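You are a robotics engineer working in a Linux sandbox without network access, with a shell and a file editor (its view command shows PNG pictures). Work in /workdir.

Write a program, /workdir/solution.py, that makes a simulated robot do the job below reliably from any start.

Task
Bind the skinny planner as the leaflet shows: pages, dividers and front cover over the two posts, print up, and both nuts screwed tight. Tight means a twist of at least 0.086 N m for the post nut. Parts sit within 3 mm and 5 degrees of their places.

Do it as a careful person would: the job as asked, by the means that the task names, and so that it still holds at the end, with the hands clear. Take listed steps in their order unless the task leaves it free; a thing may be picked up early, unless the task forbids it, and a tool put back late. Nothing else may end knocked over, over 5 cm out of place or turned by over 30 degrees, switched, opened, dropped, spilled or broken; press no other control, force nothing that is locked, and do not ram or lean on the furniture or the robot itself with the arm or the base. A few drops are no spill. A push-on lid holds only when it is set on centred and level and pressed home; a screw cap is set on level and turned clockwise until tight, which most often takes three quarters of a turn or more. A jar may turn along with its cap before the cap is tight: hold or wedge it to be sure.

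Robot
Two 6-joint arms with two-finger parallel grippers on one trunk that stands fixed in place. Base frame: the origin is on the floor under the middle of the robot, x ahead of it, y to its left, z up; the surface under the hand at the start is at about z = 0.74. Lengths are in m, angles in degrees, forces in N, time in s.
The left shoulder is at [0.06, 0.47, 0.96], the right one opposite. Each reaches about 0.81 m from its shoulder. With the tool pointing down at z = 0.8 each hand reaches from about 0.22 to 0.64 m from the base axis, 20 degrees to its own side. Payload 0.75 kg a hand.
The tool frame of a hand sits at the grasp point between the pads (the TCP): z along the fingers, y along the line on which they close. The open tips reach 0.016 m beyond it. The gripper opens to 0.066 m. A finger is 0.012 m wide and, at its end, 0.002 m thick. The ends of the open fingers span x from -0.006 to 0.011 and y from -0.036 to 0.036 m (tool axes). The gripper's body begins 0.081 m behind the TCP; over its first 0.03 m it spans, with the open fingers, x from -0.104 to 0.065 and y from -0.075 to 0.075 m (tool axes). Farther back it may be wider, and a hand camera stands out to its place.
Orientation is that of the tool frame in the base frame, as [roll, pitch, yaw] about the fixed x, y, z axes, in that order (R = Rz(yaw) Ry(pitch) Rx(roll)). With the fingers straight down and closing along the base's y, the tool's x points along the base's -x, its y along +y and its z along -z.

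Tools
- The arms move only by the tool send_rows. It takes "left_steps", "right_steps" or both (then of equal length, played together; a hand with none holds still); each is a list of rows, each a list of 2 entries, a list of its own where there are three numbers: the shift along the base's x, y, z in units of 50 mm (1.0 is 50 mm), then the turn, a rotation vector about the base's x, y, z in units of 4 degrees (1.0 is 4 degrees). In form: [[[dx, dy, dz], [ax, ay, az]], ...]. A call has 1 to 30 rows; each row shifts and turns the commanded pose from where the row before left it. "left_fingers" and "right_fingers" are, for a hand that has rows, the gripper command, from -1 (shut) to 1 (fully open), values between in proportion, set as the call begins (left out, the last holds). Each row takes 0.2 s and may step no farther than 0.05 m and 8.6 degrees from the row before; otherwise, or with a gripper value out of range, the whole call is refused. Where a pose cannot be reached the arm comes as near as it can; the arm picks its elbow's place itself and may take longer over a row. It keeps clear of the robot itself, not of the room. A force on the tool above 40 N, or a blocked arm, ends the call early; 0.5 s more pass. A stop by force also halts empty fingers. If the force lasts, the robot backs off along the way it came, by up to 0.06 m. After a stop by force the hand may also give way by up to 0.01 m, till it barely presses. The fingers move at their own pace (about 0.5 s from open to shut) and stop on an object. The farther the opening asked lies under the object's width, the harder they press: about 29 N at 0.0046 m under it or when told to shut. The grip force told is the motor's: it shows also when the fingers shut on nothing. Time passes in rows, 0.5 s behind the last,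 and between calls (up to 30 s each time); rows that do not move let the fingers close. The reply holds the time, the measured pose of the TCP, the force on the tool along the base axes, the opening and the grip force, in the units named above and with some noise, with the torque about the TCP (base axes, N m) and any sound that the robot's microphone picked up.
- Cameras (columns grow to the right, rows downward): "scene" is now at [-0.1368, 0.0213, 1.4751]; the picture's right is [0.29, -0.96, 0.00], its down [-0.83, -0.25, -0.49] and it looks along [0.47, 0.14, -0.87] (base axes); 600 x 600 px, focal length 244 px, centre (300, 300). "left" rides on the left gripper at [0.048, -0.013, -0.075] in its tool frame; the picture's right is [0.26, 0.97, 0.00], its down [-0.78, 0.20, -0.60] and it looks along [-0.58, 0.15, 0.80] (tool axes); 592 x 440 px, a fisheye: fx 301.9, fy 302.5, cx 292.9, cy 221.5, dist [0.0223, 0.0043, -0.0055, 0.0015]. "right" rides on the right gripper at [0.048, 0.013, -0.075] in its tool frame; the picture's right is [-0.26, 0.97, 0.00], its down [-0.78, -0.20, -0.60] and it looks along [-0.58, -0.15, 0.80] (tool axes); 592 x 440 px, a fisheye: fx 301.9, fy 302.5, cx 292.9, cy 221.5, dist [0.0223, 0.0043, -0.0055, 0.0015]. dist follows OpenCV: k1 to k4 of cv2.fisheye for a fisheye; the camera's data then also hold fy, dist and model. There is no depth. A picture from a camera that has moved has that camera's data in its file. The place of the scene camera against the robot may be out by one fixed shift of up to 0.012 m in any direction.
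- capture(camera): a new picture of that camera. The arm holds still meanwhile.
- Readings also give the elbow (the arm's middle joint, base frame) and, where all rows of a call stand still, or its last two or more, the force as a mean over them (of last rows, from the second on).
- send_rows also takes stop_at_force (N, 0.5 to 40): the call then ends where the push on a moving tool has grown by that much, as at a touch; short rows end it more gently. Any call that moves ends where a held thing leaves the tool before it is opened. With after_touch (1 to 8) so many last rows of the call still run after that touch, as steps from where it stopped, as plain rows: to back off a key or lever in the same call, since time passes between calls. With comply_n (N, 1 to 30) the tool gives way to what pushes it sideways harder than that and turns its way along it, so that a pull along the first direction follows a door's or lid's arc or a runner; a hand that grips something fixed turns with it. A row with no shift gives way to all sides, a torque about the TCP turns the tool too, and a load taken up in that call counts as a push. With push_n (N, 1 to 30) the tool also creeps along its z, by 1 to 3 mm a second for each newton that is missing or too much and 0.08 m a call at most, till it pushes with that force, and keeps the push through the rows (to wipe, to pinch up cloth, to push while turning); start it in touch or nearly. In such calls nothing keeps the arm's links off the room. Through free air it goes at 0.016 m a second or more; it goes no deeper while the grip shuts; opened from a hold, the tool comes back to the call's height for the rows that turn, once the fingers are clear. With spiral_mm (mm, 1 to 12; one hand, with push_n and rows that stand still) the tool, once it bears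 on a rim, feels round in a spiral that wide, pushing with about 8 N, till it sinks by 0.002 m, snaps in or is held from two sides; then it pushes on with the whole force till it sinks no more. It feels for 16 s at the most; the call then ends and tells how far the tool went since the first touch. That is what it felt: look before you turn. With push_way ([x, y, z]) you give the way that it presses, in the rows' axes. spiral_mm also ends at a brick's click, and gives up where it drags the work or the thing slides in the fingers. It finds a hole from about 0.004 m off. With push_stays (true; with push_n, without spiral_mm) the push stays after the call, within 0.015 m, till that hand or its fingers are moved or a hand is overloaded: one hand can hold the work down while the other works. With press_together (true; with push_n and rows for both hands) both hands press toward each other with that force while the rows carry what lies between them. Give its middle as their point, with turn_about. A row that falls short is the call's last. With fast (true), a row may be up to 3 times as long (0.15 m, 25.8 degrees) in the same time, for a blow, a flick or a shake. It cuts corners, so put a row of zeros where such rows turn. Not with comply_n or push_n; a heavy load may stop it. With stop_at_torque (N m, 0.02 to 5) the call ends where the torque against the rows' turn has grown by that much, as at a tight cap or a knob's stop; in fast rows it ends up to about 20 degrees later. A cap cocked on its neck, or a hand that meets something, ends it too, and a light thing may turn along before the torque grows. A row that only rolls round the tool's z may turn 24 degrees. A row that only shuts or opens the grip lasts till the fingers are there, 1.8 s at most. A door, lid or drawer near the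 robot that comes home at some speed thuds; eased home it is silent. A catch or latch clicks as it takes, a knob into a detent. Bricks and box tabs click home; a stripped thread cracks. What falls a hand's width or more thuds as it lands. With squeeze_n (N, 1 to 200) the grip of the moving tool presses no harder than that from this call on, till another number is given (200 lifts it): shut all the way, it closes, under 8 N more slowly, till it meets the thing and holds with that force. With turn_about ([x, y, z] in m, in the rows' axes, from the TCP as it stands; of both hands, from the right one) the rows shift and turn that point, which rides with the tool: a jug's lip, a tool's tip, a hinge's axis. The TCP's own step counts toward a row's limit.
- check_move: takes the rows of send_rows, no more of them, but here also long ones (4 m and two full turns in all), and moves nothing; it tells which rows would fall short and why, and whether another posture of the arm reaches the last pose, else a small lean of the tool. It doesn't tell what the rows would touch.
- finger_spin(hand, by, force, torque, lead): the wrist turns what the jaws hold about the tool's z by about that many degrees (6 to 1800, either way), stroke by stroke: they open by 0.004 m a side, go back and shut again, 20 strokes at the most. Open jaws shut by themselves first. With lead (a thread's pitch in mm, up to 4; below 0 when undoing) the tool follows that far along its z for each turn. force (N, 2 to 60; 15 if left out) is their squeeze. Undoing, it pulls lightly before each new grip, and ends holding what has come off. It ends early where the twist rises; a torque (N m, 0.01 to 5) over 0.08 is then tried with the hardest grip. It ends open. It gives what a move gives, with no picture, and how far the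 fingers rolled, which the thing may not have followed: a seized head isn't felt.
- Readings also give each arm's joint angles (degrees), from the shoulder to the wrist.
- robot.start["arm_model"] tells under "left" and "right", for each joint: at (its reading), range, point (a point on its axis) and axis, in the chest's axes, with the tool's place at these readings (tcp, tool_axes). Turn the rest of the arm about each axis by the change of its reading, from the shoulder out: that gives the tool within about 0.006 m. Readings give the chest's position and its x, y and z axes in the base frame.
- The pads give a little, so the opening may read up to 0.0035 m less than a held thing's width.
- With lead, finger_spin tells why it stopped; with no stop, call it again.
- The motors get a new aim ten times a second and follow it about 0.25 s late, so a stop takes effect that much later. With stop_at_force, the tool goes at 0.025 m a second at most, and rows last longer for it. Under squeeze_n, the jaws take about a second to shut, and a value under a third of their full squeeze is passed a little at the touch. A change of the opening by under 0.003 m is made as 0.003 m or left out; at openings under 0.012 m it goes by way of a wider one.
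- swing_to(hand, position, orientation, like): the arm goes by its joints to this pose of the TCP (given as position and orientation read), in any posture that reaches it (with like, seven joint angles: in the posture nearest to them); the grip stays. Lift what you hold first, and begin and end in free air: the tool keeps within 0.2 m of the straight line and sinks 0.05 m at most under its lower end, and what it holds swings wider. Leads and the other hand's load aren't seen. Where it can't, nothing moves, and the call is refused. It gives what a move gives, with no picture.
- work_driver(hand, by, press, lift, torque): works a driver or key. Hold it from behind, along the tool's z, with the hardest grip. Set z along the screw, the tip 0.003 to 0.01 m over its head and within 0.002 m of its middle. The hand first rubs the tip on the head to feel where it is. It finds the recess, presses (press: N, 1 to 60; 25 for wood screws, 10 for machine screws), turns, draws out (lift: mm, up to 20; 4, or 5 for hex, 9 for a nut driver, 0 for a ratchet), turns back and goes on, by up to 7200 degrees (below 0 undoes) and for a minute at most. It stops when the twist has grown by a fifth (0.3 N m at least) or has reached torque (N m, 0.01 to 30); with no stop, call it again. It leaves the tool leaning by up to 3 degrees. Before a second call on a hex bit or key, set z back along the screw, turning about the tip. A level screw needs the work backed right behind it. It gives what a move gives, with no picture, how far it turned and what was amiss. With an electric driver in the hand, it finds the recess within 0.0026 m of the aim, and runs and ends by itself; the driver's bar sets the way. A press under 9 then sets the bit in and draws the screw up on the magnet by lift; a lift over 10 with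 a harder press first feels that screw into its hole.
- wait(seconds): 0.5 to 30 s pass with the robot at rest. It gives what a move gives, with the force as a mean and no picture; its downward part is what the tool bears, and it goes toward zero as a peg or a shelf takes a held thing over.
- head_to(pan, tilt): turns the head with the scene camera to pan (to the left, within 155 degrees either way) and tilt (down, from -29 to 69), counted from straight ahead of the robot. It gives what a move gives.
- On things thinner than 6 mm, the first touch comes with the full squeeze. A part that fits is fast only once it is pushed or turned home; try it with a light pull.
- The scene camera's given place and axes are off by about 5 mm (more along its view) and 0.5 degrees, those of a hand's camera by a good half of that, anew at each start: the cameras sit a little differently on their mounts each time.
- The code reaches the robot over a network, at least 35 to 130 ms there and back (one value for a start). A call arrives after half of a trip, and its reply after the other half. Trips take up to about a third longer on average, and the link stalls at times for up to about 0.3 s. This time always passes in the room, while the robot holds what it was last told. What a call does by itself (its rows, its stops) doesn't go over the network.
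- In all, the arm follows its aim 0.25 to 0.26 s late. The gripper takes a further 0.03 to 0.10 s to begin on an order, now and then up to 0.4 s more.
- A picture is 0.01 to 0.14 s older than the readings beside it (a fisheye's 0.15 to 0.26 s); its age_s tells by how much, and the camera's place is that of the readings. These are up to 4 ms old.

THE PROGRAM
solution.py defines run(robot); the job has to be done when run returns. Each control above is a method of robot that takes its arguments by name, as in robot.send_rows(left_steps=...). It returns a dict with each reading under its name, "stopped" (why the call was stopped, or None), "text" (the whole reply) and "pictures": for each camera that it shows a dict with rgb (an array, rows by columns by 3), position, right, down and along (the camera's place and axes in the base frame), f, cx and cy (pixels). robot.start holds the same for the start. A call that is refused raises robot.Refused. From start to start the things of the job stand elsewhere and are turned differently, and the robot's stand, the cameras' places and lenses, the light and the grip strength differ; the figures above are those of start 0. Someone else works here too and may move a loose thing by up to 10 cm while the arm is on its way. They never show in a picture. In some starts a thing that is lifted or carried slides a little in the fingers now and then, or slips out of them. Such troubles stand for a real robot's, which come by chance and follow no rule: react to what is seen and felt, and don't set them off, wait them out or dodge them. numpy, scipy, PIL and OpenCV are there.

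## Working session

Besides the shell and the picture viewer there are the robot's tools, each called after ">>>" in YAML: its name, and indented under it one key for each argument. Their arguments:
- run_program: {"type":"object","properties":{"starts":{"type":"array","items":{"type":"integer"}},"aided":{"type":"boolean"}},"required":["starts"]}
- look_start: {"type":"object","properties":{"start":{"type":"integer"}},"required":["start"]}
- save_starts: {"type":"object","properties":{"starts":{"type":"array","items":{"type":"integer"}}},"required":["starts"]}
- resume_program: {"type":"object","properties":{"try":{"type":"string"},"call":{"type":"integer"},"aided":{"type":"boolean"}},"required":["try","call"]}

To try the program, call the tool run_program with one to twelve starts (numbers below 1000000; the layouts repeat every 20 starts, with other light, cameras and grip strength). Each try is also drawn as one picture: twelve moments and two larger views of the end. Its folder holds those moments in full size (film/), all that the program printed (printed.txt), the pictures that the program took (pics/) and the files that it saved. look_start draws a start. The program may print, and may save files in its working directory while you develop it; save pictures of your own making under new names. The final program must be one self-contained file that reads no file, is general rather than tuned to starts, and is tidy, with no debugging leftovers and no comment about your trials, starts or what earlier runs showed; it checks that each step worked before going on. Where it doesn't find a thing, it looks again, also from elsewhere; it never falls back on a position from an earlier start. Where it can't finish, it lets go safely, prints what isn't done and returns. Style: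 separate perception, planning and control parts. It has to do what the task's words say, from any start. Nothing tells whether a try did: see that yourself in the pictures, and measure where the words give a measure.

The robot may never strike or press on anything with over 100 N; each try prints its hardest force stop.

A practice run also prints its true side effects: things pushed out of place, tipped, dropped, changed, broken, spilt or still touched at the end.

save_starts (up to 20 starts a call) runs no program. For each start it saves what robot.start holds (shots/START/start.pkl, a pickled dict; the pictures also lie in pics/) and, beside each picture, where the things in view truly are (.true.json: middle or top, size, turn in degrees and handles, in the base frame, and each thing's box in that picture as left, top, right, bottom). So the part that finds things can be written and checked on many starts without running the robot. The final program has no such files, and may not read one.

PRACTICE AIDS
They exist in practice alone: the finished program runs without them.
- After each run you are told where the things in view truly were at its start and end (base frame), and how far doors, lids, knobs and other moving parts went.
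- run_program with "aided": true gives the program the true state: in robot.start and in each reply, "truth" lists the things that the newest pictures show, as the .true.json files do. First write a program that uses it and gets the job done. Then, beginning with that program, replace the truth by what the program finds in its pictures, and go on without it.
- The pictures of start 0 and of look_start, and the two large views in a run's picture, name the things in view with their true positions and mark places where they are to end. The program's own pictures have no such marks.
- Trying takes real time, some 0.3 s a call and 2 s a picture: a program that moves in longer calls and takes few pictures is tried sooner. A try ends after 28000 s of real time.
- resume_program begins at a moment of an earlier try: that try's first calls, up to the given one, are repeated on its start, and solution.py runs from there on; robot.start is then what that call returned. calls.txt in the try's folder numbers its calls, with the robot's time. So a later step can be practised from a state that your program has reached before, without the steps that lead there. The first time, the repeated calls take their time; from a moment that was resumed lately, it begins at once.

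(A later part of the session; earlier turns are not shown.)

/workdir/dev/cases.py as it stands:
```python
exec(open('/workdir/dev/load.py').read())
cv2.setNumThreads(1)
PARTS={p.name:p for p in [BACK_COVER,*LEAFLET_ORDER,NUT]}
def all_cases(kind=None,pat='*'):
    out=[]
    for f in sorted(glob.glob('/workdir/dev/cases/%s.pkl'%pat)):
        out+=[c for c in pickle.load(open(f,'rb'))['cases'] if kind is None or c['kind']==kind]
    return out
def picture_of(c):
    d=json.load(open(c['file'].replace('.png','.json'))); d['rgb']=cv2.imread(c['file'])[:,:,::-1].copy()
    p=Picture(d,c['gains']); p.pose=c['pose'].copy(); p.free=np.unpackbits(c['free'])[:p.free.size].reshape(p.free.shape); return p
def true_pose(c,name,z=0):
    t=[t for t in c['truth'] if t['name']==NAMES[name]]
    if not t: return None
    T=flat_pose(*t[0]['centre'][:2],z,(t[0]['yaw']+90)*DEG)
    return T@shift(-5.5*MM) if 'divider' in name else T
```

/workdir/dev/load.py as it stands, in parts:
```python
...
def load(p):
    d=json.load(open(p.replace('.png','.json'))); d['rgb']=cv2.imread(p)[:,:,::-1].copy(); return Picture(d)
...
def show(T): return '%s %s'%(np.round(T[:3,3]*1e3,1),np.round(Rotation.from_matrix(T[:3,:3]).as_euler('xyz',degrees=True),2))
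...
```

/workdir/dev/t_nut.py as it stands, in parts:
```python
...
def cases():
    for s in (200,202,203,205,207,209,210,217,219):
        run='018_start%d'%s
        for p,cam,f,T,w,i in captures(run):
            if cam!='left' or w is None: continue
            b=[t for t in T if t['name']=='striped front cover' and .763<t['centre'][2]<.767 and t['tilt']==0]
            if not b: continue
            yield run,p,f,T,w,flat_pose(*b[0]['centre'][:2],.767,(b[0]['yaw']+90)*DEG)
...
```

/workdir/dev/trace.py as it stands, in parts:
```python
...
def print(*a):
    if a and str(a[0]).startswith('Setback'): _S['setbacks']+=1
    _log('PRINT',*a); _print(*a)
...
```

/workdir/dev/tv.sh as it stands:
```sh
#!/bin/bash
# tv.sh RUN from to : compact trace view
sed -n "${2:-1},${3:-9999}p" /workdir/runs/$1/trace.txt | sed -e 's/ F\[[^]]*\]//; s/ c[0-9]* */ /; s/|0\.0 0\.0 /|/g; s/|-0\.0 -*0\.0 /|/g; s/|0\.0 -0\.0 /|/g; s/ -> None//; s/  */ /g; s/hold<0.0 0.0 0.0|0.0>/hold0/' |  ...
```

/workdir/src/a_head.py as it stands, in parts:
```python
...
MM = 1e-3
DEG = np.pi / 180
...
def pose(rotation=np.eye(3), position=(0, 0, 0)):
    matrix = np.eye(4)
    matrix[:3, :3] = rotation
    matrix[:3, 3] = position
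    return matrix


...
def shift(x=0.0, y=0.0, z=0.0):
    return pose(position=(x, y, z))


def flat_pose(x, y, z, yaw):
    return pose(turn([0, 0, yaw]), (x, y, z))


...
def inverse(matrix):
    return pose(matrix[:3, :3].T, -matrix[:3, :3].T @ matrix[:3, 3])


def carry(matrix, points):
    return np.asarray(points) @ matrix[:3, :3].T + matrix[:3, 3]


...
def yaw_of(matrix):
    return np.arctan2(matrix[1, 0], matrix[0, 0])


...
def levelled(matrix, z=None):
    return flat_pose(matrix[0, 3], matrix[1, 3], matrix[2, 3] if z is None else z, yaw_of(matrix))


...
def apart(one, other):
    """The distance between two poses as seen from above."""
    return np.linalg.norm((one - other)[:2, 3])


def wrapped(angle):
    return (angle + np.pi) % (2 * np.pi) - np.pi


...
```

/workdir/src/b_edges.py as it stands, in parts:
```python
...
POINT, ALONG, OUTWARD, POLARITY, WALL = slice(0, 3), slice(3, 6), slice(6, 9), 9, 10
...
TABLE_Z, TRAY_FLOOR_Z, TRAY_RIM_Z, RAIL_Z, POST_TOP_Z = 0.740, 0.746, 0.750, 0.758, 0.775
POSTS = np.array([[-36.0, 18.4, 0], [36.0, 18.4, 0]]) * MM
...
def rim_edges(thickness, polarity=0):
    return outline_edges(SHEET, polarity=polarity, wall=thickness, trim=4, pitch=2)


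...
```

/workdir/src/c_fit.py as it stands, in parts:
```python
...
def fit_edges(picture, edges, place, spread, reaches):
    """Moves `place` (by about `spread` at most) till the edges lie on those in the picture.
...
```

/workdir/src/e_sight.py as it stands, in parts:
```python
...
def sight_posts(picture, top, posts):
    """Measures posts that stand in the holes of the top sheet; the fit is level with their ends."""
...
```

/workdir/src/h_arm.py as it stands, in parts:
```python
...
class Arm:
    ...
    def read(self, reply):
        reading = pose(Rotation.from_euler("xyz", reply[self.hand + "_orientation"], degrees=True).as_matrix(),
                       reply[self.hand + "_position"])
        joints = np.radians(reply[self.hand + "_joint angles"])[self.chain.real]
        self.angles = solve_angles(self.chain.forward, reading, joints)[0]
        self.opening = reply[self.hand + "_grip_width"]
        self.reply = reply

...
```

View /workdir/m.png

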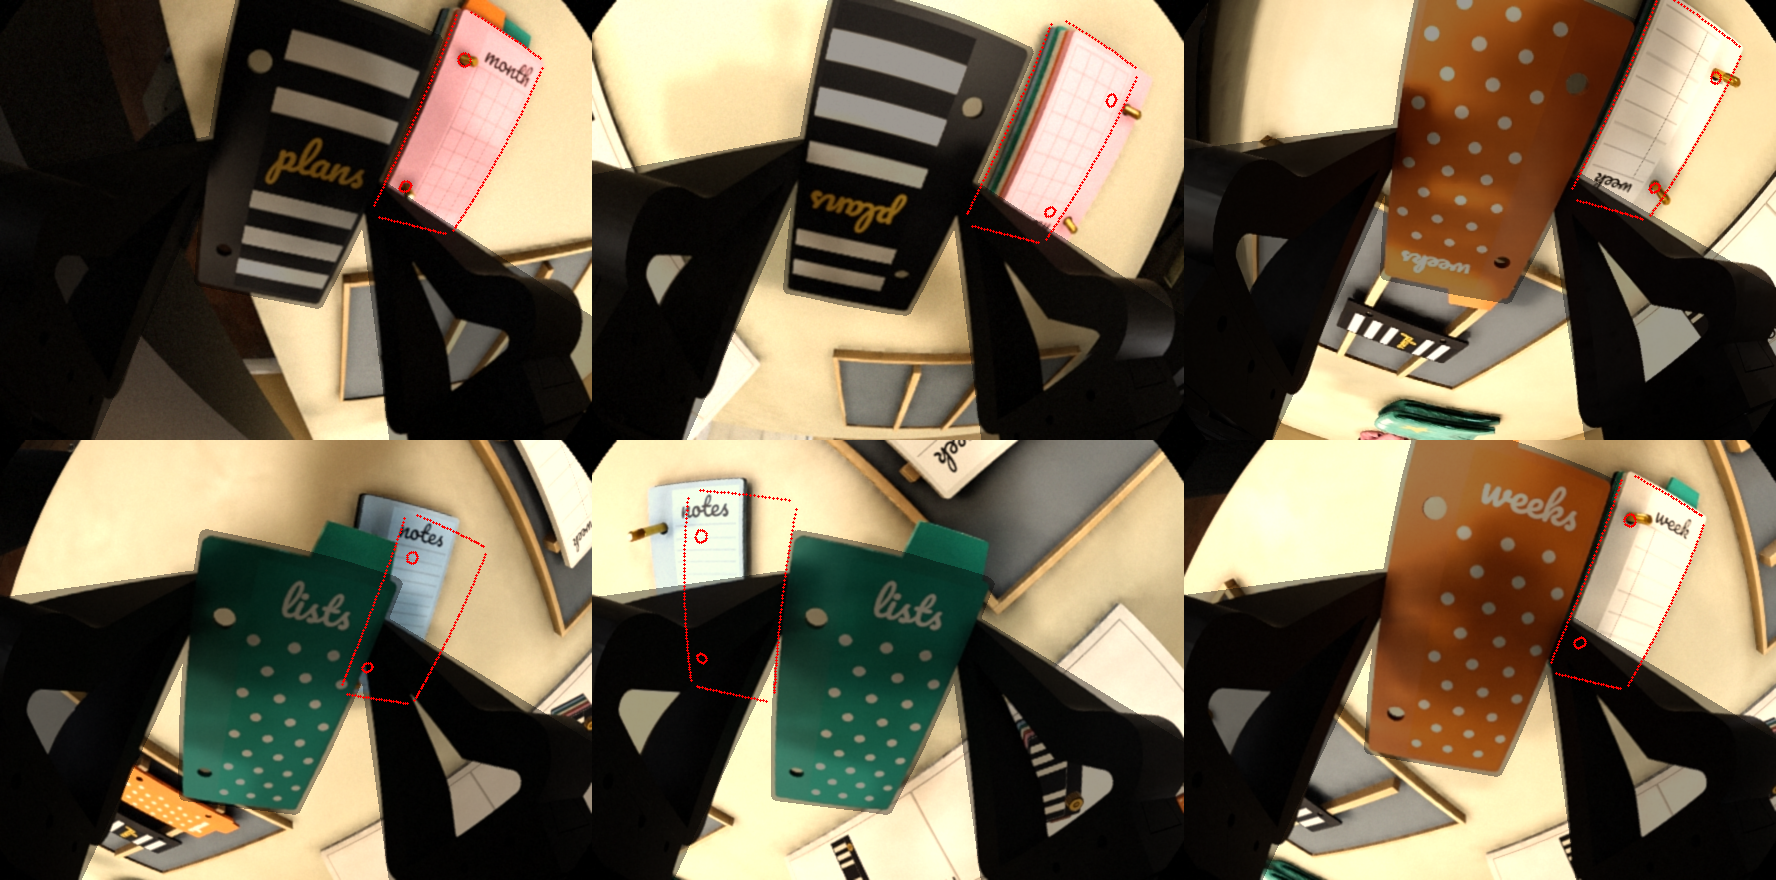

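```bash
cd /workdir && cat > dev/t_pl3.py <<'EOF'
exec(open('/workdir/dev/cases.py').read())
import time
C=[c for c in all_cases('sight_planner') if c['before']['load'] not in (None,'nut')]
from collections import defaultdict
OFF={}
for run in {c['run'] for c in C}:
    e=[np.r_[(c['after']['planner']-T)[:2,3],wrapped(yaw_of(c['after']['planner'])-yaw_of(T))] for c in all_cases('sight_planner',run) for T in [true_pose(c,c['before']['bound'][-1])] if T is not None and c['result']]
    OFF[run]=np.median(e,0)
def want(c):
    T=true_pose(c,c['before']['bound'][-1]); o=OFF[c['run']]; z=TABLE_Z+sum(PARTS[n].thickness for n in c['before']['bound'])
    return None if T is None else flat_pose(T[0,3]+o[0],T[1,3]+o[1],z,yaw_of(T)+o[2])
SP=[3*MM,3*MM,0.5*MM,0.3*DEG,0.3*DEG,3*DEG]
def stack_edges(pic,bound,place,mode):
    top=bound[-1]; E=[top.edges]; eye=carry(inverse(place),pic.pose[:3,3])
    if 'f' in mode and len(bound)>1:
        foot=rim_edges(0,-1); foot=foot[((eye-foot[:,POINT])*foot[:,OUTWARD]).sum(1)>0]
        foot[:,2]=TABLE_Z-place[2,3]; E.append(foot)
    return np.vstack(E)
if __name__=='__main__':
  for c in C:
    W=want(c)
    if W is None: continue
    pic=picture_of(c); bound=[PARTS[n] for n in c['before']['bound']]
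    o='%s p%-3d %-6s'%(c['run'][-3:],c['p'],bound[-1].name[:6])
    for mode in ('','f'):
        fits=[fit_edges(pic,stack_edges(pic,bound,W,mode),shift(x*MM,y*MM)@W,SP,(4,3,2,2)) for x in (-4,-2,0,2,4) for y in (-4,-2,0,2,4)]
        best=max(fits,key=lambda f:f.support)
        other=max([f.support for f in fits if apart(f.place,best.place)>1.5*MM]+[0])
        pf=sight_posts(pic,levelled(best.place,best.place[2,3]+POST_TOP_Z-W[2,3]),POSTS)
        o+=' | %.2f (%.2f) d%.1f z%4.1f post %.2f d%.1f'%(best.support,other,apart(best.place,W)*1e3,(best.place-W)[2,3]*1e3,pf.support,apart(pf.place,best.place)*1e3)
    print(o)
EOF
time python dev/t_pl3.py
```

```text
200 p38  back c | 0.87 (0.80) d1.7 z-0.3 post 1.00 d0.2 | 0.87 (0.80) d1.7 z-0.3 post 1.00 d0.2
200 p41  back c | 0.88 (0.81) d1.3 z-0.2 post 1.00 d0.1 | 0.88 (0.81) d1.3 z-0.2 post 1.00 d0.1
200 p65  note p | 0.92 (0.77) d0.1 z 0.0 post 0.83 d1.0 | 0.72 (0.61) d0.1 z 0.0 post 0.83 d1.0
200 p69  note p | 0.85 (0.77) d0.5 z-0.0 post 0.80 d0.9 | 0.66 (0.60) d0.5 z-0.0 post 0.80 d0.9
200 p72  note p | 0.90 (0.77) d0.4 z 0.1 post 0.91 d0.9 | 0.70 (0.61) d0.4 z 0.1 post 0.91 d0.9
200 p78  teal d | 0.95 (0.25) d1.8 z 0.5 post 1.00 d1.4 | 0.93 (0.28) d1.8 z 0.5 post 1.00 d1.3
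200 p82  teal d | 0.97 (0.24) d1.3 z 0.4 post 0.98 d1.3 | 0.96 (0.25) d1.3 z 0.5 post 0.98 d1.3
200 p103 teal d | 0.93 (0.34) d0.3 z-0.3 post 0.88 d1.1 | 0.94 (0.36) d0.3 z-0.2 post 0.92 d1.1
200 p112 week p | 0.92 (0.66) d0.4 z-0.1 post 1.00 d1.0 | 0.83 (0.57) d0.4 z-0.1 post 1.00 d1.0
200 p118 orange | 0.97 (0.31) d0.6 z 0.2 post 1.00 d0.6 | 0.95 (0.31) d0.6 z 0.2 post 1.00 d0.6
200 p129 month  | 0.89 (0.67) d0.8 z-0.2 post 0.94 d1.0 | 0.77 (0.58) d0.8 z-0.2 post 0.94 d1.0
202 p42  back c | 0.99 (0.87) d1.0 z 0.0 post 1.00 d0.3 | 0.99 (0.87) d1.0 z 0.0 post 1.00 d0.3
202 p53  note p | 0.90 (0.63) d1.4 z 0.4 post 1.00 d1.4 | 0.81 (0.57) d1.4 z 0.4 post 1.00 d1.4
202 p61  teal d | 0.84 (0.35) d1.2 z 0.7 post 1.00 d0.5 | 0.84 (0.28) d1.2 z 0.7 post 1.00 d0.5
202 p70  week p | 0.91 (0.65) d0.9 z 0.1 post 1.00 d1.2 | 0.80 (0.58) d0.9 z 0.1 post 1.00 d1.2
202 p73  week p | 0.91 (0.66) d1.2 z 0.1 post 1.00 d1.3 | 0.79 (0.58) d1.2 z 0.1 post 1.00 d1.3
202 p76  week p | 0.92 (0.64) d0.4 z 0.1 post 0.98 d1.3 | 0.82 (0.59) d0.4 z 0.1 post 0.98 d1.3
202 p80  week p | 0.91 (0.65) d0.8 z 0.1 post 1.00 d1.3 | 0.82 (0.59) d0.8 z 0.1 post 1.00 d1.3
202 p84  week p | 0.95 (0.72) d1.3 z 0.1 post 1.00 d1.3 | 0.92 (0.70) d1.3 z 0.1 post 1.00 d1.3
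202 p90  week p | 0.91 (0.63) d1.2 z 0.2 post 0.98 d1.3 | 0.81 (0.55) d1.2 z 0.1 post 0.98 d1.3
202 p94  week p | 0.94 (0.79) d1.2 z 0.1 post 1.00 d0.9 | 0.94 (0.79) d1.2 z 0.1 post 1.00 d0.9
202 p98  week p | 0.91 (0.68) d1.4 z 0.1 post 1.00 d0.5 | 0.74 (0.68) d1.4 z 0.1 post 1.00 d0.5
202 p102 week p | 0.90 (0.72) d1.4 z 0.1 post 1.00 d0.7 | 0.78 (0.74) d0.5 z-0.5 post 1.00 d1.2
202 p106 week p | 0.91 (0.75) d0.8 z 0.2 post 1.00 d0.7 | 0.89 (0.76) d0.8 z 0.2 post 1.00 d0.7
202 p112 week p | 0.89 (0.62) d1.1 z 0.2 post 1.00 d0.7 | 0.79 (0.53) d1.1 z 0.2 post 1.00 d0.7
202 p119 orange | 0.91 (0.34) d1.2 z 0.2 post 1.00 d0.9 | 0.91 (0.34) d1.2 z 0.2 post 1.00 d0.9
202 p128 month  | 0.91 (0.64) d1.3 z-0.3 post 1.00 d0.9 | 0.91 (0.64) d1.3 z-0.3 post 1.00 d0.8
203 p32  back c | 0.98 (0.80) d0.4 z-0.4 post 0.94 d0.1 | 0.98 (0.80) d0.4 z-0.4 post 0.94 d0.1
203 p41  note p | 0.92 (0.65) d0.2 z 0.4 post 0.94 d0.8 | 0.88 (0.60) d0.2 z 0.4 post 0.94 d0.8
203 p47  teal d | 0.96 (0.28) d0.8 z 0.5 post 0.88 d1.2 | 0.95 (0.28) d0.8 z 0.5 post 0.90 d1.2
203 p53  week p | 0.91 (0.65) d0.9 z 0.1 post 0.92 d0.5 | 0.91 (0.62) d0.9 z 0.0 post 0.92 d0.6
203 p59  orange | 0.94 (0.33) d1.1 z 0.3 post 0.90 d0.9 | 0.94 (0.29) d1.1 z 0.3 post 0.90 d0.9
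203 p68  month  | 0.89 (0.72) d1.0 z 0.1 post 0.92 d0.6 | 0.87 (0.71) d1.0 z 0.0 post 0.92 d0.6
205 p45  back c | 0.98 (0.72) d1.3 z-0.2 post 0.79 d0.2 | 0.98 (0.72) d1.3 z-0.2 post 0.79 d0.2
205 p57  note p | 0.93 (0.62) d0.9 z 0.5 post 1.00 d0.7 | 0.86 (0.66) d1.0 z 0.7 post 1.00 d0.7
205 p60  note p | 0.87 (0.69) d0.6 z 0.2 post 1.00 d0.7 | 0.87 (0.75) d0.6 z 0.2 post 1.00 d0.7
205 p64  note p | 0.65 (0.58) d1.3 z 0.0 post 0.25 d1.2 | 0.51 (0.47) d1.3 z 0.0 post 0.28 d1.3
205 p66  note p | 0.66 (0.54) d2.0 z-0.1 post 0.80 d1.1 | 0.51 (0.42) d2.0 z-0.1 post 0.80 d1.1
205 p68  note p | 0.74 (0.64) d1.3 z 0.2 post 0.64 d1.2 | 0.60 (0.51) d1.4 z 0.2 post 0.64 d1.2
205 p77  note p | 0.87 (0.62) d1.6 z 0.3 post 0.57 d0.3 | 0.81 (0.57) d1.6 z 0.3 post 0.56 d0.1
205 p81  teal d | 0.97 (0.30) d0.5 z 0.6 post 0.74 d1.2 | 0.96 (0.40) d0.5 z 0.6 post 0.74 d1.2
205 p91  week p | 0.97 (0.74) d1.6 z 0.4 post 0.96 d1.2 | 0.97 (0.74) d1.5 z 0.4 post 0.96 d1.2
205 p98  orange | 0.97 (0.26) d2.3 z 0.3 post 0.82 d0.4 | 0.96 (0.25) d2.3 z 0.3 post 0.82 d0.5
205 p108 month  | 0.91 (0.62) d2.0 z-0.1 post 0.88 d0.7 | 0.79 (0.53) d2.0 z-0.1 post 0.88 d0.7
207 p41  back c | 0.98 (0.83) d1.0 z-0.3 post 0.94 d0.3 | 0.98 (0.83) d1.0 z-0.3 post 0.94 d0.3
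207 p47  note p | 0.82 (0.68) d0.3 z 0.0 post 0.96 d1.1 | 0.64 (0.53) d0.3 z 0.0 post 0.96 d1.1
207 p54  teal d | 0.96 (0.21) d0.5 z 0.3 post 0.94 d0.9 | 0.93 (0.22) d0.5 z 0.3 post 0.94 d0.9
207 p61  week p | 0.88 (0.65) d0.4 z 0.3 post 0.86 d0.8 | 0.90 (0.66) d0.5 z 0.4 post 0.84 d0.8
207 p66  orange | 0.95 (0.34) d0.7 z 0.4 post 0.84 d0.7 | 0.94 (0.35) d0.7 z 0.4 post 0.84 d0.7
207 p73  month  | 0.86 (0.67) d0.6 z 0.1 post 0.94 d0.7 | 0.82 (0.63) d0.6 z 0.1 post 0.94 d0.7
209 p40  back c | 0.97 (0.81) d0.3 z-0.3 post 1.00 d0.2 | 0.97 (0.81) d0.3 z-0.3 post 1.00 d0.2
209 p51  note p | 0.59 (0.58) d1.0 z 0.0 post 0.72 d0.8 | 0.46 (0.45) d1.0 z 0.0 post 0.72 d0.8
209 p59  teal d | 0.97 (0.20) d1.0 z 1.0 post 1.00 d1.0 | 0.95 (0.20) d1.0 z 1.0 post 1.00 d1.0
209 p66  week p | 0.92 (0.63) d0.7 z 0.3 post 1.00 d1.1 | 0.84 (0.56) d0.7 z 0.4 post 1.00 d1.1
209 p73  orange | 0.92 (0.27) d0.7 z 0.6 post 0.94 d0.8 | 0.92 (0.26) d0.7 z 0.6 post 0.94 d0.8
209 p81  month  | 0.89 (0.60) d0.9 z 0.3 post 0.98 d0.5 | 0.90 (0.62) d0.9 z 0.2 post 1.00 d0.5
210 p43  back c | 0.99 (0.81) d1.2 z-0.0 post 0.96 d0.2 | 0.99 (0.81) d1.2 z-0.0 post 0.96 d0.2
210 p52  note p | 0.86 (0.64) d1.3 z 0.3 post 1.00 d1.4 | 0.79 (0.61) d1.3 z 0.3 post 1.00 d1.4
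210 p59  teal d | 0.94 (0.26) d1.0 z 0.9 post 1.00 d1.0 | 0.96 (0.28) d1.0 z 0.9 post 1.00 d1.0
210 p70  week p | 0.91 (0.57) d1.7 z 0.3 post 1.00 d1.0 | 0.83 (0.57) d1.7 z 0.3 post 1.00 d1.0
210 p77  orange | 0.92 (0.28) d1.0 z 0.6 post 1.00 d1.6 | 0.90 (0.27) d1.0 z 0.6 post 1.00 d1.6
210 p86  orange | 0.92 (0.27) d1.7 z 0.5 post 1.00 d1.4 | 0.90 (0.28) d1.7 z 0.5 post 1.00 d1.4
210 p95  month  | 0.91 (0.65) d0.8 z 0.0 post 0.88 d1.2 | 0.85 (0.61) d0.8 z 0.0 post 0.88 d1.2
214 p37  back c | 0.97 (0.75) d0.9 z-0.4 post 0.92 d0.5 | 0.97 (0.75) d0.9 z-0.4 post 0.92 d0.5
214 p40  back c | 0.97 (0.76) d0.2 z-0.5 post 0.82 d0.4 | 0.97 (0.76) d0.2 z-0.5 post 0.82 d0.4
214 p42  back c | 0.98 (0.78) d0.1 z-0.3 post 0.90 d0.1 | 0.98 (0.78) d0.1 z-0.3 post 0.90 d0.1
217 p69  back c | 1.00 (0.81) d0.7 z-0.1 post 1.00 d0.4 | 1.00 (0.81) d0.7 z-0.1 post 1.00 d0.4
217 p83  note p | 0.90 (0.71) d0.9 z 0.2 post 0.96 d0.4 | 0.85 (0.71) d1.0 z 0.1 post 0.96 d0.4
217 p91  teal d | 1.00 (0.41) d1.1 z 0.2 post 0.96 d1.0 | 0.98 (0.40) d1.1 z 0.2 post 0.96 d1.1
217 p102 week p | 0.84 (0.72) d1.3 z 0.1 post 0.86 d0.9 | 0.68 (0.58) d1.3 z 0.2 post 0.86 d0.9
217 p108 orange | 0.96 (0.38) d1.2 z 0.2 post 0.64 d0.9 | 0.96 (0.38) d1.2 z 0.2 post 0.64 d0.9
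217 p120 month  | 0.94 (0.78) d0.6 z 0.0 post 0.96 d0.8 | 0.79 (0.60) d0.6 z-0.0 post 0.96 d0.8
219 p32  back c | 0.98 (0.82) d0.5 z-0.1 post 1.00 d0.2 | 0.98 (0.82) d0.5 z-0.1 post 1.00 d0.2
219 p41  note p | 0.94 (0.56) d0.8 z 0.1 post 0.92 d0.2 | 0.82 (0.48) d0.8 z 0.1 post 0.92 d0.2
219 p44  note p | 0.93 (0.62) d0.9 z 0.1 post 1.00 d0.3 | 0.82 (0.54) d0.9 z 0.1 post 1.00 d0.3
219 p50  teal d | 0.94 (0.35) d1.8 z 0.6 post 1.00 d0.7 | 0.93 (0.31) d1.8 z 0.6 post 1.00 d0.7
219 p54  week p | 0.92 (0.55) d1.0 z 0.5 post 1.00 d0.4 | 0.92 (0.57) d1.1 z 0.6 post 1.00 d0.4
219 p59  orange | 0.97 (0.38) d0.6 z 0.5 post 1.00 d0.4 | 0.97 (0.39) d0.6 z 0.5 post 1.00 d0.4
219 p69  month  | 0.82 (0.64) d1.4 z 0.5 post 0.92 d1.2 | 0.81 (0.60) d1.4 z 0.5 post 0.87 d1.2
219 p71  month  | 0.72 (0.67) d2.7 z 0.2 post 0.28 d0.4 | 0.56 (0.54) d2.6 z 0.2 post 0.28 d0.4
219 p74  month  | 0.75 (0.69) d2.2 z 0.0 post 0.48 d0.3 | 0.57 (0.54) d2.4 z-0.1 post 0.48 d0.4
219 p77  month  | 0.72 (0.66) d2.1 z 0.1 post 0.40 d0.5 | 0.56 (0.50) d2.2 z 0.1 post 0.40 d0.5
219 p80  month  | 0.79 (0.72) d1.6 z 0.2 post 0.00 d0.0 | 0.62 (0.57) d1.6 z 0.2 post 0.00 d0.0
219 p85  month  | 0.90 (0.73) d1.1 z 0.1 post 1.00 d0.8 | 0.70 (0.63) d1.2 z 0.2 post 1.00 d0.8
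219 p87  month  | 0.52 (0.46) d1.8 z 0.1 post 0.84 d0.3 | 0.40 (0.36) d1.8 z 0.1 post 0.84 d0.3
219 p88  month  | 0.92 (0.78) d1.3 z-0.1 post 0.92 d0.7 | 0.78 (0.72) d1.7 z 0.4 post 0.82 d0.5
219 p90  month  | 0.48 (0.45) d1.7 z 0.1 post 0.80 d0.2 | 0.37 (0.35) d1.7 z 0.1 post 0.80 d0.2
219 p91  month  | 0.92 (0.79) d1.1 z 0.0 post 1.00 d0.8 | 0.80 (0.71) d1.5 z 0.5 post 0.82 d0.6
219 p99  month  | 0.74 (0.72) d2.7 z-0.5 post 0.32 d0.8 | 0.79 (0.72) d5.0 z-0.6 post 0.48 d0.6
219 p102 month  | 0.89 (0.80) d0.4 z-0.6 post 0.88 d1.3 | 0.79 (0.62) d0.5 z-0.4 post 0.88 d1.3
219 p104 month  | 0.90 (0.81) d0.4 z 0.1 post 1.00 d0.8 | 0.88 (0.78) d0.4 z 0.1 post 1.00 d0.8
219 p106 month  | 0.89 (0.75) d0.2 z 0.3 post 1.00 d0.9 | 0.85 (0.72) d0.2 z 0.4 post 1.00 d0.9
219 p108 month  | 0.87 (0.69) d0.3 z 0.3 post 1.00 d0.9 | 0.82 (0.65) d0.3 z 0.3 post 1.00 d0.9
219 p111 month  | 0.84 (0.79) d1.0 z-0.3 post 0.72 d0.7 | 0.68 (0.68) d3.4 z 0.1 post 0.44 d0.3
219 p114 month  | 0.81 (0.76) d1.6 z-0.5 post 0.84 d1.0 | 0.92 (0.88) d1.5 z-0.3 post 0.92 d1.0
real	0m50.667s
user	0m50.164s
sys	0m0.102s
```

```bash
cd /workdir && f(){ n=$(grep -n "$2" runs/$1/trace.txt | head -1 | cut -d: -f1); echo "== $1"; dev/tv.sh $1 $((n-$3)) $((n+$4)) 230 | grep -v "choose_leg"; }; f 018_start210 "PRINT.*lie flat" 14 8; f 018_start217 "PRINT.*lie flat" 14 8; f 018_start200 "PRINT.*measured one" 12 4;  f 018_start200 "PRINT.*get down" 7 8
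```

```text
== 018_start210
 360.3 p76 > thread_sheet 
 365.1 p77 TRUE montpage(284,144,801|261,t1)
 365.1 p77 = sight_held month pages <286.8 140.5 803.2|-0.3 0.4 -99.0> -> fit 0.95 <287.0 141.3 803.7|-0.1 0.7 -99.3> 
 365.1 p77 = look_with_load -> . toolT<286.7 139.8 809.0|-0.3 0.4 -99.0> w55.4 gripT<1.4 -0.0 5.3|-0.2 -0.3 0.3> 
 365.1 p77 = sight_level_sheet orange divider <377.3 147.3 759.0|-99.1> -> fit 0.91 <377.2 146.7 759.7|-0.1 -0.1 -99.2> 
 365.1 p77 = sight_posts <377.3 146.7 775.4|-99.1> -> fit 1.00 <376.0 146.0 775.4|-99.1> 
 379.2 p77 = set_on left T<375.7 144.6 785.7|-0.2 -0.3 -98.8> err [-1.8 1.3 -4.9 0.3 0.3 0. ] 
 379.2 p78 TRUE montpage(371,150,772|261,t0)
 379.2 p78 = sight_held month pages <374.1 147.6 775.3|-0.5 0.3 -99.1> -> fit 0.99 <374.0 147.6 775.2|-0.3 0.2 -99.1> 
 379.2 p78 = look_with_load -> . toolT<373.9 146.2 780.7|-0.7 -0.0 -98.8> w55.4 gripT<1.5 0.0 5.4|-0.4 -0.2 0.2> 
 384.6 p78 = lower_and_let_go <376.0 146.0 764.4|-99.1> 0.0025 toolT<377.6 142.1 819.1|-0.3 -0.3 -98.9> w65.9 
 384.6 p79 TRUE montpage(372,148,765|261,t9)
 384.6 p80 = sight_sheet month pages <376.0 146.0 764.4|-99.1> -> fit 0.89 <375.6 145.9 768.8|9.1 -0.1 -99.1> 
 384.6 p80 ! bind_sheet Setback the month pages doesn't lie flat on the planner
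 384.6 p80 PRINT Setback: the month pages doesn't lie flat on the planner.
 384.6 p80 > bind_sheet month pages
 395.1 p82 = sight_sheet month pages <376.0 146.0 764.4|-99.1> -> fit 0.89 <375.5 145.9 768.7|8.9 -0.0 -99.0> 
 405.7 p84 = sight_sheet month pages <375.5 145.9 768.7|8.9 -0.0 -99.0> -> fit 0.91 <375.6 145.8 768.8|8.8 0.0 -99.0> 
 413.8 p84 = pick month pages leg 3.0 left hold0 <375.6 145.8 768.8|8.8 0.0 -99.0>-><377.3 146.7 780.0|-99.1> last toolT<377.1 141.8 823.3|8.3 -1.0 -98.4> w55.4 gripT<1.3 0.0 11.7|0.0> 
 413.8 p84 > thread_sheet 
 415.6 p85 TRUE backcove(375,148,757|262,t0) notepage(376,149,745|262,t0) montpage(285,139,803|262,t1)
== 018_start217
 572.9 p118 > thread_sheet 
 578.3 p119 TRUE strifron(366,61,811|131,t2)
 578.3 p120 = sight_held front cover <358.8 58.8 812.3|0.4 0.7 131.1> -> fit 0.97 <360.0 56.7 812.7|1.1 1.5 130.6> 
 578.3 p120 = look_with_load -> . toolT<357.2 60.7 820.4|-0.4 -0.7 -48.9> w55.3 gripT<4.6 -0.3 7.8|0.8 0.8 -179.5> 
 578.3 p120 = sight_level_sheet month pages <403.6 133.4 764.0|130.2> -> fit 0.94 <403.3 133.5 764.0|130.1> 
 578.3 p120 = sight_posts <403.3 133.4 775.0|130.1> -> fit 0.96 <402.9 134.1 775.0|130.0> 
 598.2 p120 = set_on left T<400.2 137.9 785.9|0.8 0.8 -49.6> err [-2.2 1.3 -6. 0.5 0.7 0.1] 
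 598.2 p121 TRUE strifron(406,140,771|130,t1)
 598.2 p121 = sight_held front cover <400.8 135.8 772.0|0.0 -0.7 130.1> -> fit 1.00 <400.9 135.8 772.0|0.1 -0.9 130.2> 
 598.2 p121 = look_with_load -> . toolT<398.2 139.5 779.9|0.7 1.5 -49.4> w55.3 gripT<4.7 -0.3 7.8|0.8 0.7 -179.6> 
 603.4 p121 = lower_and_let_go <402.9 134.1 767.0|130.0> 0.0025 toolT<400.7 134.4 820.3|0.3 0.8 -50.4> w66.0 
 603.4 p122 TRUE strifron(408,138,766|130,t2)
 603.4 p122 = sight_sheet front cover <402.9 134.1 767.0|130.0> -> fit 1.00 <402.6 133.4 767.4|2.0 -0.0 129.4> 
 603.4 p122 ! bind_sheet Setback the front cover doesn't lie flat on the planner
 603.4 p122 PRINT Setback: the front cover doesn't lie flat on the planner.
 603.4 p122 > bind_sheet front cover
 610.1 p124 = sight_sheet front cover <402.9 134.1 767.0|130.0> -> fit 1.00 <402.7 133.4 767.3|2.0 -0.1 129.4> 
 610.1 p124 = sight_posts <402.7 133.4 775.3|129.4> -> fit 0.54 <402.9 133.1 775.3|128.9> 
 610.1 p124 = note_if_bound front cover <402.7 133.4 767.3|2.0 -0.1 129.4> -> True 
 610.1 p124 > fit_nut 0
 610.1 p124 > wedge_planner 0
 610.1 p124 = choose_slide [8] -> slide 2.3 T<0.0 0.0 4.0|180.0> [<402.7 133.4 767.0|129.4>, <361.9 82.8 767.0|129.4>, <361.9 82.8 767.0|-5.6>, <364.0 33.7 767.0|-5.6>] 
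== 018_start200
 461.9 p79 TRUE weekpage(334,255,774|69,t10)
 461.9 p80 = sight_held week pages <340.1 254.0 777.2|0.2 -0.1 69.7> -> fit 0.61 <339.3 254.1 777.4|1.3 -0.0 69.5> 
 461.9 p80 = look_with_load -> . toolT<340.2 253.1 786.3|0.1 -1.5 70.0> w54.9 gripT<-0.6 -1.0 8.9|-1.1 -1.5 0.4> 
 465.4 p81 TRUE tealtab(335,261,749|69,t0) weekpage(424,250,800|69,t9)
 465.4 p82 = sight_held week pages <429.2 248.6 803.6|0.5 -0.6 69.1> -> fit 0.94 <430.4 248.4 802.8|8.4 -0.4 69.0> 
 465.4 p82 = look_with_load -> . toolT<430.0 247.6 812.5|-0.6 -2.1 69.5> w54.9 gripT<-0.9 1.5 9.6|-8.9 -1.7 0.7> 
 465.4 p82 = sight_level_sheet teal divider <342.2 254.0 751.2|69.4> -> fit 0.97 <339.5 254.3 751.6|-0.2 0.0 68.9> 
 465.4 p82 = sight_posts <339.2 254.4 775.3|68.9> -> fit 0.98 <338.1 253.6 775.3|69.0> 
 468.6 p82 NOTE send_rows stopped in row 4 (left hand): the held thing left the tool; the commanded pose is now the measured one
 468.6 p82 ! set_on Setback the left arm fell short (stopped in row 4 (left hand): the held thing left the tool; the commanded pose is now the measured one)
 468.6 p82 ! thread_sheet Setback the left arm fell short (stopped in row 4 (left hand): the held thing left the tool; the commanded pose is now the measured one)
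 468.6 p82 ! bind_sheet Setback the left arm fell short (stopped in row 4 (left hand): the held thing left the tool; the commanded pose is now the measured one)
 468.6 p82 PRINT Setback: the left arm fell short (stopped in row 4 (left hand): the held thing left the tool; the commanded pose is now the measured one).
 472.1 p82 > bind_sheet week pages
 472.1 p82 > overview <338.6 253.8 780.0|69.3>
 475.9 p83 TRUE weekpage(367,254,752|69,t20)
 475.9 p84 = overview -> . 
== 018_start200
 655.2 p121 = sight_posts <336.9 257.2 774.6|69.2> -> fit 0.78 <336.7 256.3 774.6|69.3> 
 655.2 p121 = note_if_bound month pages <336.9 257.2 763.6|69.2> -> True 
 655.2 p121 > bind_sheet front cover
 665.5 p123 = sight_sheet front cover <343.9 -47.1 761.0|-4.2> -> fit 0.83 <350.8 -52.3 760.5|-0.0 0.3 -5.1> 
 671.0 p123 ! pick Setback the fingers didn't get down round the front cover
 671.0 p123 ! bind_sheet Setback the fingers didn't get down round the front cover
 671.0 p123 PRINT Setback: the fingers didn't get down round the front cover.
 675.1 p123 > bind_sheet front cover
 675.1 p123 > overview <349.7 -45.6 761.0|-4.8>
 686.8 p124 TRUE strifron(345,-48,759|-6,t0)
 686.8 p125 = overview -> . 
 686.8 p125 = spot_sheets front cover 0.761 [0.1497, 0.5497, -0.2456, 0.1544] 0.55 True -> [<342.5 -40.8 761.0|-5.3>] 
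 690.3 p126 = sight_sheet front cover <342.5 -40.8 761.0|-5.3> -> fit 0.87 <342.9 -42.1 760.8|0.5 0.0 -5.4> 
 698.9 p127 = sight_sheet front cover <343.1 -42.2 760.9|-5.4> -> fit 0.85 <350.5 -48.3 761.0|-0.1 0.1 -5.4> 
```

```bash
cd /workdir && cat > dev/t_holes.py <<'EOF'
exec(open('/workdir/dev/load.py').read())
import re
def poses(l): return [pose(Rotation.from_euler('xyz',v[3:],degrees=True).as_matrix(),np.array(v[:3])*MM) for v in [[float(x) for x in re.split('[ |]',m)] for m in re.findall(r'<([-\d. |]+)>',l)]]
for run in sys.argv[1:]:
    L=open('/workdir/runs/%s/trace.txt'%run).read().split('\n'); o=run[-3:]+':'
    for i,l in enumerate(L):
        if '= sight_posts' in l: top=poses(l)[-1]
        if '= set_on' in l:
            e=[float(x) for x in l.split('err [')[1].split(']')[0].split()]
            h=[m for m in L[i+1:i+4] if 'sight_held' in m]
            if not h or 'nut' in h[0]: o+=' nut%.1f(%.1f)'%(e[2],np.hypot(*e[:2])); continue
            if 'fit' not in h[0]: o+=' lost'; continue
            P=poses(h[0])[-1]; th=5*MM if 'pages' in h[0] else 3*MM
            d=(carry(P,POSTS-[0,0,th])[:,2]-top[2,3])*1e3
            o+=' [%.1f %.1f r%.0f]'%(*np.sort(d),Rotation.from_matrix(P[:3,:3]).as_euler('xyz',degrees=True)[0])
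    print(o)
EOF
python dev/t_holes.py $(ls runs | grep '^018')
cat > dev/t_meas.py <<'EOF'
exec(open('/workdir/dev/cases.py').read())
from collections import defaultdict
G=defaultdict(list)
for c in all_cases('measure'):
    n=c['args'][0]
    if n=='nut' or c['result'] is None: 
        if n!='nut' and true_pose(c,n) is not None: print('miss',c['run'],c['p'],n,show(c['args'][1]),show(true_pose(c,n)))
        continue
    T=true_pose(c,n)
    if T is None: print('ghost',c['run'],c['p'],n); continue
    A=c['result']; G[c['run'],c['before']['hand']].append((c,np.r_[(A-T)[:2,3]*1e3,wrapped(yaw_of(A)-yaw_of(T))/DEG],T))
for k,g in G.items():
    X=np.array([np.r_[1,x[2][:2,3]] for x in g]); E=np.array([x[1] for x in g]); med=np.median(E,0)
    for c,e,T in g:
        near=[x[1] for x in g if apart(x[2],T)<.15]; d=e-np.median(near,0)
        if np.hypot(*d[:2])>2.5 or abs(d[2])>2: print(k,'p%d'%c['p'],c['args'][0],d,len(near))
EOF
python dev/t_meas.py
```

```text
200: [-0.1 0.1 r2] [-5.3 -5.3 r1] [-0.4 -0.2 r1] [-0.0 0.2 r1] [-4.4 -4.1 r1] [-2.4 -2.4 r1] [-4.9 -3.4 r1] [-4.0 -3.4 r0] [-4.1 -4.1 r2] [-4.9 -4.5 r1] nut-3.2(1.5) nut-1.7(1.4) nut-4.3(2.9)
202: [-4.0 -3.5 r-0] [-5.9 -4.6 r-0] [-5.2 -4.8 r-0] [-5.6 -2.2 r0] [-1.8 -1.2 r-0] [-1.5 -1.4 r0] [-1.4 -0.8 r0] [2.9 3.0 r1] [3.8 3.8 r8] [3.7 3.8 r5] [0.3 0.4 r-0] [0.1 0.3 r0] [0.4 0.7 r0] [-6.2 -5.4 r-1] [-6.7 -5.7 r-0] [-6.4 -4.2 r-0] nut-4.1(1.7) nut0.4(0.1) nut0.5(0.3) nut0.4(0.6) nut0.1(0.3) nut0.8(0.5)
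203: [-6.1 -4.6 r0] [-6.2 -5.1 r0] [-5.8 -4.8 r0] [-4.9 -4.0 r0] [-6.1 -3.3 r1] [-4.6 -4.0 r-0] nut-3.5(0.6) nut0.9(0.3) nut1.1(0.6) nut0.8(0.6) nut0.9(0.8) nut1.0(0.4) nut1.8(0.7) nut1.5(0.5) nut1.4(0.6) nut1.1(0.2) nut1.2(0.1)
205: [-3.9 -2.9 r1] [0.4 0.9 r2] [-4.2 0.6 r1] [-7.2 -5.4 r1] [-6.5 -5.2 r0] [-7.1 -5.9 r0] [-6.2 -4.8 r1] [-5.3 -4.2 r0] nut-3.5(1.8)
207: [-6.9 -5.8 r0] [-5.6 -4.5 r0] [-6.5 -5.4 r0] [-6.0 -5.0 r0] [-7.4 -5.7 r0] [-5.9 -5.0 r0] nut-1.1(1.5) nut-1.4(1.7) nut-3.9(1.9) nut-4.4(2.2)
209: [-4.6 -3.9 r0] [-9.1 -8.3 r1] [-10.7 -8.7 r0] [-6.7 -5.6 r0] [-5.6 -4.6 r0] [-5.5 -4.8 r0] nut-3.7(2.4) nut-5.1(2.9)
210: [-5.5 -5.3 r-1] [-5.7 -5.1 r-1] [-4.9 -4.9 r-1] [-6.0 -5.5 r-1] [-5.4 -5.2 r-0] [-7.0 -6.4 r-1] [-6.7 -3.2 r-0] nut-2.7(1.3)
214: [-1.0 -0.7 r1] [-0.8 -0.5 r2] [-5.6 -4.1 r1]
217: [-4.8 -4.1 r-0] [-7.9 -6.4 r0] [-4.9 -4.2 r0] [-7.2 -6.2 r0] [-7.7 -6.1 r0] [-6.5 -5.4 r0] nut-3.1(1.4)
219: [-6.0 -4.3 r1] [-2.4 -2.1 r0] [-4.4 -4.1 r1] [-4.8 -4.5 r0] [-5.4 -5.0 r1] [-5.3 -4.7 r1] [2.2 2.6 r10] [3.1 3.4 r1] [3.7 3.9 r-1] [3.8 4.1 r-0] [4.5 4.5 r-1] [-0.2 0.3 r-1] [1.0 1.0 r1] [1.1 1.1 r2] [1.3 1.4 r4] [0.5 0.5 r1] [-5.3 -3.6 r1] nut-3.5(1.4)
miss 018_start200 88 week pages [321.2 451.2 763. ] [ 0.    0.   90.64] [367. 254.   0.] [ 0.  0. 69.]
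miss 018_start200 93 week pages [322.4 454.8 763. ] [ 0.    0.   87.46] [367. 254.   0.] [ 0.  0. 69.]
miss 018_start205 72 note pages [449.1 264.9 748. ] [  0.     0.   128.41] [438. 259.   0.] [  0.   0. 128.]
miss 018_start217 17 note pages [476.6 380.9 763. ] [  0.     0.   171.87] [458. 387.   0.] [ 0.  0. -8.]
miss 018_start217 59 note pages [477.3 377.1 763. ] [ 0.    0.   -8.45] [458. 387.   0.] [ 0.  0. -8.]
('018_start200', 'left') p7 back cover [-12.96   3.12   2.83] 10
('018_start200', 'left') p16 note pages [-3.57 -1.59 -0.33] 4
('018_start200', 'left') p98 week pages [  3.55   2.48 179.74] 10
('018_start200', 'right') p27 teal divider [ 3.13 -6.95 -0.08] 6
('018_start202', 'left') p6 back cover [9.65 2.73 1.12] 7
('018_start202', 'right') p30 teal divider [-1.76  5.53 -1.15] 2
('018_start202', 'right') p48 teal divider [ 1.76 -5.53  1.15] 2
('018_start203', 'left') p5 back cover [-6.28 -5.51  0.96] 7
('018_start203', 'right') p22 teal divider [-8.51  6.88  0.15] 3
('018_start205', 'left') p7 back cover [-14.03  -4.07   1.2 ] 9
('018_start205', 'right') p33 teal divider [ 0.   10.88 -1.3 ] 3
('018_start207', 'left') p6 back cover [-3.7   7.98 -1.15] 8
('018_start209', 'left') p6 back cover [ -0.4  -12.45  -0.38] 9
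('018_start209', 'right') p27 teal divider [-3.79  0.14  0.4 ] 2
('018_start209', 'right') p45 teal divider [ 3.79 -0.14 -0.4 ] 2
('018_start210', 'left') p7 back cover [-4.58  7.18 -3.01] 10
('018_start210', 'right') p32 teal divider [-13.13  -5.86  -1.02] 3
('018_start214', 'left') p6 back cover [10.51  2.52 -2.73] 2
('018_start214', 'left') p46 note pages [-10.51  -2.52   2.73] 2
('018_start214', 'right') p26 teal divider [16.14  3.87  1.35] 58
('018_start217', 'left') p7 back cover [ 8.    4.41 -0.82] 8
('018_start217', 'left') p29 note pages [ 21.99  -1.42 179.94] 10
('018_start217', 'left') p52 note pages [30.14 -3.23 -0.2 ] 10
('018_start217', 'left') p54 note pages [15.5  -3.88 -0.07] 10
('018_start217', 'left') p56 note pages [-2.78  1.51 -0.15] 10
('018_start217', 'left') p57 note pages [ 22.12  -2.79 179.81] 10
('018_start217', 'left') p61 note pages [  1.96  -5.27 179.85] 10
('018_start217', 'left') p62 note pages [-3.12  1.81  0.07] 10
('018_start217', 'left') p63 note pages [-3.55  1.42 -0.  ] 10
('018_start217', 'left') p89 week pages [-6.25  3.33  0.  ] 9
('018_start217', 'left') p106 month pages [-1.96  1.8  -0.25] 10
('018_start217', 'right') p40 teal divider [-1.66 -4.96  0.77] 3
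('018_start219', 'left') p5 back cover [ 1.57 -7.22 -0.81] 11
('018_start219', 'left') p96 month pages [  5.44  16.03 179.7 ] 8
('018_start219', 'right') p23 teal divider [ 5.81 -2.11  1.29] 3
```

```bash
cd /workdir && f(){ n=$(grep -n "$2" runs/$1/trace.txt | sed -n ${5:-1}p | cut -d: -f1); echo "== $1"; dev/tv.sh $1 $((n-$3)) $((n+$4)) 200 | grep -v "choose_leg\|sight_level"; }; f 018_start202 "> set_nut" 6 14 2; f 018_start203 "> set_nut" 6 14 2; f 018_start207 "> set_nut" 3 22 1
```

```text
== 018_start202
 961.3 p169 = sight_nut_on_post <395.8 293.9 776.7|103.4> 
 969.2 p171 = sight_nuts <258.7 -54.9 756.0|-60.0> 0.11 -> [<245.7 -56.3 754.4|-60.0>] 
 972.8 p173 = sight_nuts <245.5 -55.8 756.0|-30.0> 0.11 -> [<246.0 -56.1 755.7|-30.0>] 
 996.5 p173 = pick nut leg 0.3 left hold0 <245.9 -56.1 756.0|-30.0>-><395.8 293.9 785.0|103.4> last toolT<246.1 -56.4 814.6|0.6 0.8 -29.8> w13.9 gripT<0.8 0.0 8.1|0.0> 
 996.5 p173 > set_nut 0
1001.9 p174 TRUE postnut(381,330,823|-51,t2)
1001.9 p175 TRUE postnut(401,299,772|227,t0) postnut(381,330,823|-51,t2)
1001.9 p175 = sight_held nut <375.4 325.0 825.8|-2.4 0.4 103.1> -> fit 0.94 <374.8 326.2 826.1|-2.4 0.4 103.1> 
1001.9 p175 = look_with_load -> . toolT<374.9 325.8 833.8|-2.4 0.4 103.1> w13.9 gripT<-0.5 -0.3 7.7|0.0> 
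1001.9 p175 = sight_posts <362.1 316.4 774.8|173.4> -> fit 0.76 <361.3 317.0 774.8|173.4> 
1025.5 p175 = set_on left T<395.4 294.2 792.5|103.4> err [-0. -0.1 0.4 0.1 0. -0. ] 
1028.2 p176 TRUE postnut(400,299,772|227,t0) postnut(382,331,831|-51,t1)
1028.2 p176 = sight_held nut <375.5 327.0 834.7|0.2 0.2 103.1> -> fit 0.97 <375.6 327.0 834.8|0.2 0.2 103.1> 
1028.2 p176 = look_with_load -> . toolT<376.0 326.6 842.4|0.2 0.2 103.1> w13.9 gripT<-0.4 -0.3 7.7|0.0> 
1028.2 p176 = sight_posts <361.2 316.8 774.6|173.2> -> fit 0.80 <360.6 316.1 774.6|173.2> 
1064.6 p176 = set_on left T<394.5 293.2 792.3|103.3> err [ 0.2 -0.2 0.5 -0.1 0.1 0.1] 
1067.3 p177 TRUE postnut(399,299,772|227,t0) postnut(381,333,815|-52,t1)
== 018_start203
 743.1 p107 > put_down <297.2 -19.3 756.0|60.0>
 751.4 p107 = lower_and_let_go <297.2 -19.3 756.0|60.0> 0.001 toolT<298.8 -16.5 817.4|0.2 0.4 59.8> w65.7 
 759.9 p108 TRUE postnut(286,105,772|-63,t0) postnut(290,-15,751|188,t0)
 759.9 p108 = sight_nuts <297.2 -19.3 756.0|-60.0> 0.11 -> [<295.5 -11.2 754.3|-60.0>] 
 775.7 p108 = pick nut leg 0.2 left hold0 <295.1 -10.8 756.0|-60.0>-><289.5 107.9 785.0|75.8> last toolT<295.0 -13.8 818.9|-0.1 -0.2 -59.8> w13.7 gripT<0.8 0.0 7.5|0.0> 
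 775.7 p108 > set_nut 0
 781.4 p109 TRUE postnut(286,105,772|-63,t0) postnut(305,122,816|-37,t2)
 781.4 p109 = sight_held nut <308.2 125.3 820.7|-1.9 -0.8 75.6> -> fit 1.00 <308.1 125.8 820.7|-1.9 -0.8 75.6> 
 781.4 p109 = look_with_load -> . toolT<308.1 126.0 828.2|-1.9 -0.8 75.6> w13.7 gripT<0.3 -0.2 7.5|-0.0> 
 781.4 p109 = sight_posts <325.7 89.6 775.2|0.7> -> fit 0.72 <325.3 91.3 775.2|0.7> 
 815.8 p109 = set_on left T<289.4 109.5 792.7|75.9> err [ 0.2 -0.2 0.9 0. -0.1 -0.2] 
 818.6 p110 TRUE postnut(286,105,772|-63,t0) postnut(307,120,830|-36,t0)
 818.6 p110 = sight_held nut <310.8 124.1 834.2|0.1 0.1 75.5> -> fit 1.00 <310.8 124.1 834.1|0.1 0.1 75.5> 
 818.6 p110 = look_with_load -> . toolT<311.1 124.4 841.7|0.1 0.1 75.5> w13.7 gripT<0.3 -0.2 7.6|-0.0> 
 818.6 p110 = sight_posts <326.0 89.8 775.1|0.7> -> fit 0.44 <326.6 89.9 775.1|0.7> 
 842.8 p110 = set_on left T<290.1 108.1 792.8|75.9> err [-0.5 -0.3 1.1 -0.1 0.1 0.1] 
 845.4 p111 TRUE postnut(286,105,772|-63,t0) postnut(308,125,812|-36,t0)
 845.4 p111 = sight_held nut <311.1 129.1 816.4|0.0 -0.4 75.4> -> fit 1.00 <311.0 129.2 816.3|0.0 -0.4 75.4> 
== 018_start207
 340.0 p84 = sight_nuts <317.7 417.6 756.0|0.0> 0.11 -> [<316.7 416.7 754.8|0.0>] 
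 350.0 p84 = pick nut leg 0.3 left hold0 <316.2 416.6 756.0|0.0>-><307.2 231.4 785.0|89.9> last toolT<319.2 414.0 819.0|-0.3 -0.3 0.3> w13.7 gripT<0.9 0.0 8.2|0.0> 
 350.0 p84 > set_nut 0
 354.6 p85 TRUE postnut(317,250,808|219,t0)
 354.6 p85 = sight_held nut <320.7 247.9 812.3|0.1 -0.9 90.3> -> fit 1.00 <320.3 248.0 812.2|0.1 -0.9 90.3> 
 354.6 p85 = look_with_load -> . toolT<320.7 248.7 820.6|0.1 -0.9 90.3> w13.6 gripT<0.8 -0.4 8.4|-0.0> 
 354.6 p85 = sight_posts <337.1 204.6 774.2|-14.1> -> fit 0.96 <337.0 206.0 774.2|-14.1> 
 365.2 p85 = set_on left T<306.9 233.4 792.6|90.0> err [-1.5 0.3 -1.1 0.1 0.4 0.4] 
 367.7 p86 TRUE postnut(319,248,831|218,t1)
 367.7 p87 = sight_held nut <322.1 245.3 835.2|-0.6 0.0 89.7> -> fit 1.00 <322.2 245.5 835.1|-0.6 0.0 89.7> 
 367.7 p87 = look_with_load -> . toolT<322.5 246.1 843.6|-0.6 0.0 89.7> w13.6 gripT<0.6 -0.4 8.5|-0.0> 
 367.7 p87 = sight_posts <338.2 204.1 774.2|-14.1> -> fit 0.84 <338.1 205.4 774.2|-14.1> 
 376.1 p87 = set_on left T<308.1 232.6 792.8|90.1> err [-1.6 -0.6 -1.4 0. 0.5 -0.1] 
 378.6 p88 TRUE postnut(318,249,815|218,t1)
 378.6 p89 = sight_held nut <321.9 246.8 818.7|-0.1 -0.2 89.7> -> fit 1.00 <321.9 246.9 818.5|-0.1 -0.2 89.7> 
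 378.6 p89 = look_with_load -> . toolT<322.3 247.4 827.2|-0.1 -0.2 89.7> w13.6 gripT<0.5 -0.4 8.7|-0.0> 
 378.6 p89 = sight_posts <338.0 204.3 774.3|-14.1> -> fit 0.88 <337.8 205.5 774.3|-14.1> 
 391.8 p89 = set_on left T<307.8 232.6 793.0|90.0> err [-1.5 1.1 -3.9 0.2 0.3 0.4] 
 391.8 p89 = set_nut -> T<306.3 233.7 789.0|90.0> 
 391.8 p89 > screw_down T<306.3 233.7 789.0|90.0> 6
 393.4 p89 = take_hold_of_nut 10 toolT<306.3 234.0 788.6|0.3 -0.0 89.7> w13.6 
 397.9 p89 = turn_nut 4.712 0.3927 0.06 -> [4.708, False] Tz 0.19 
```

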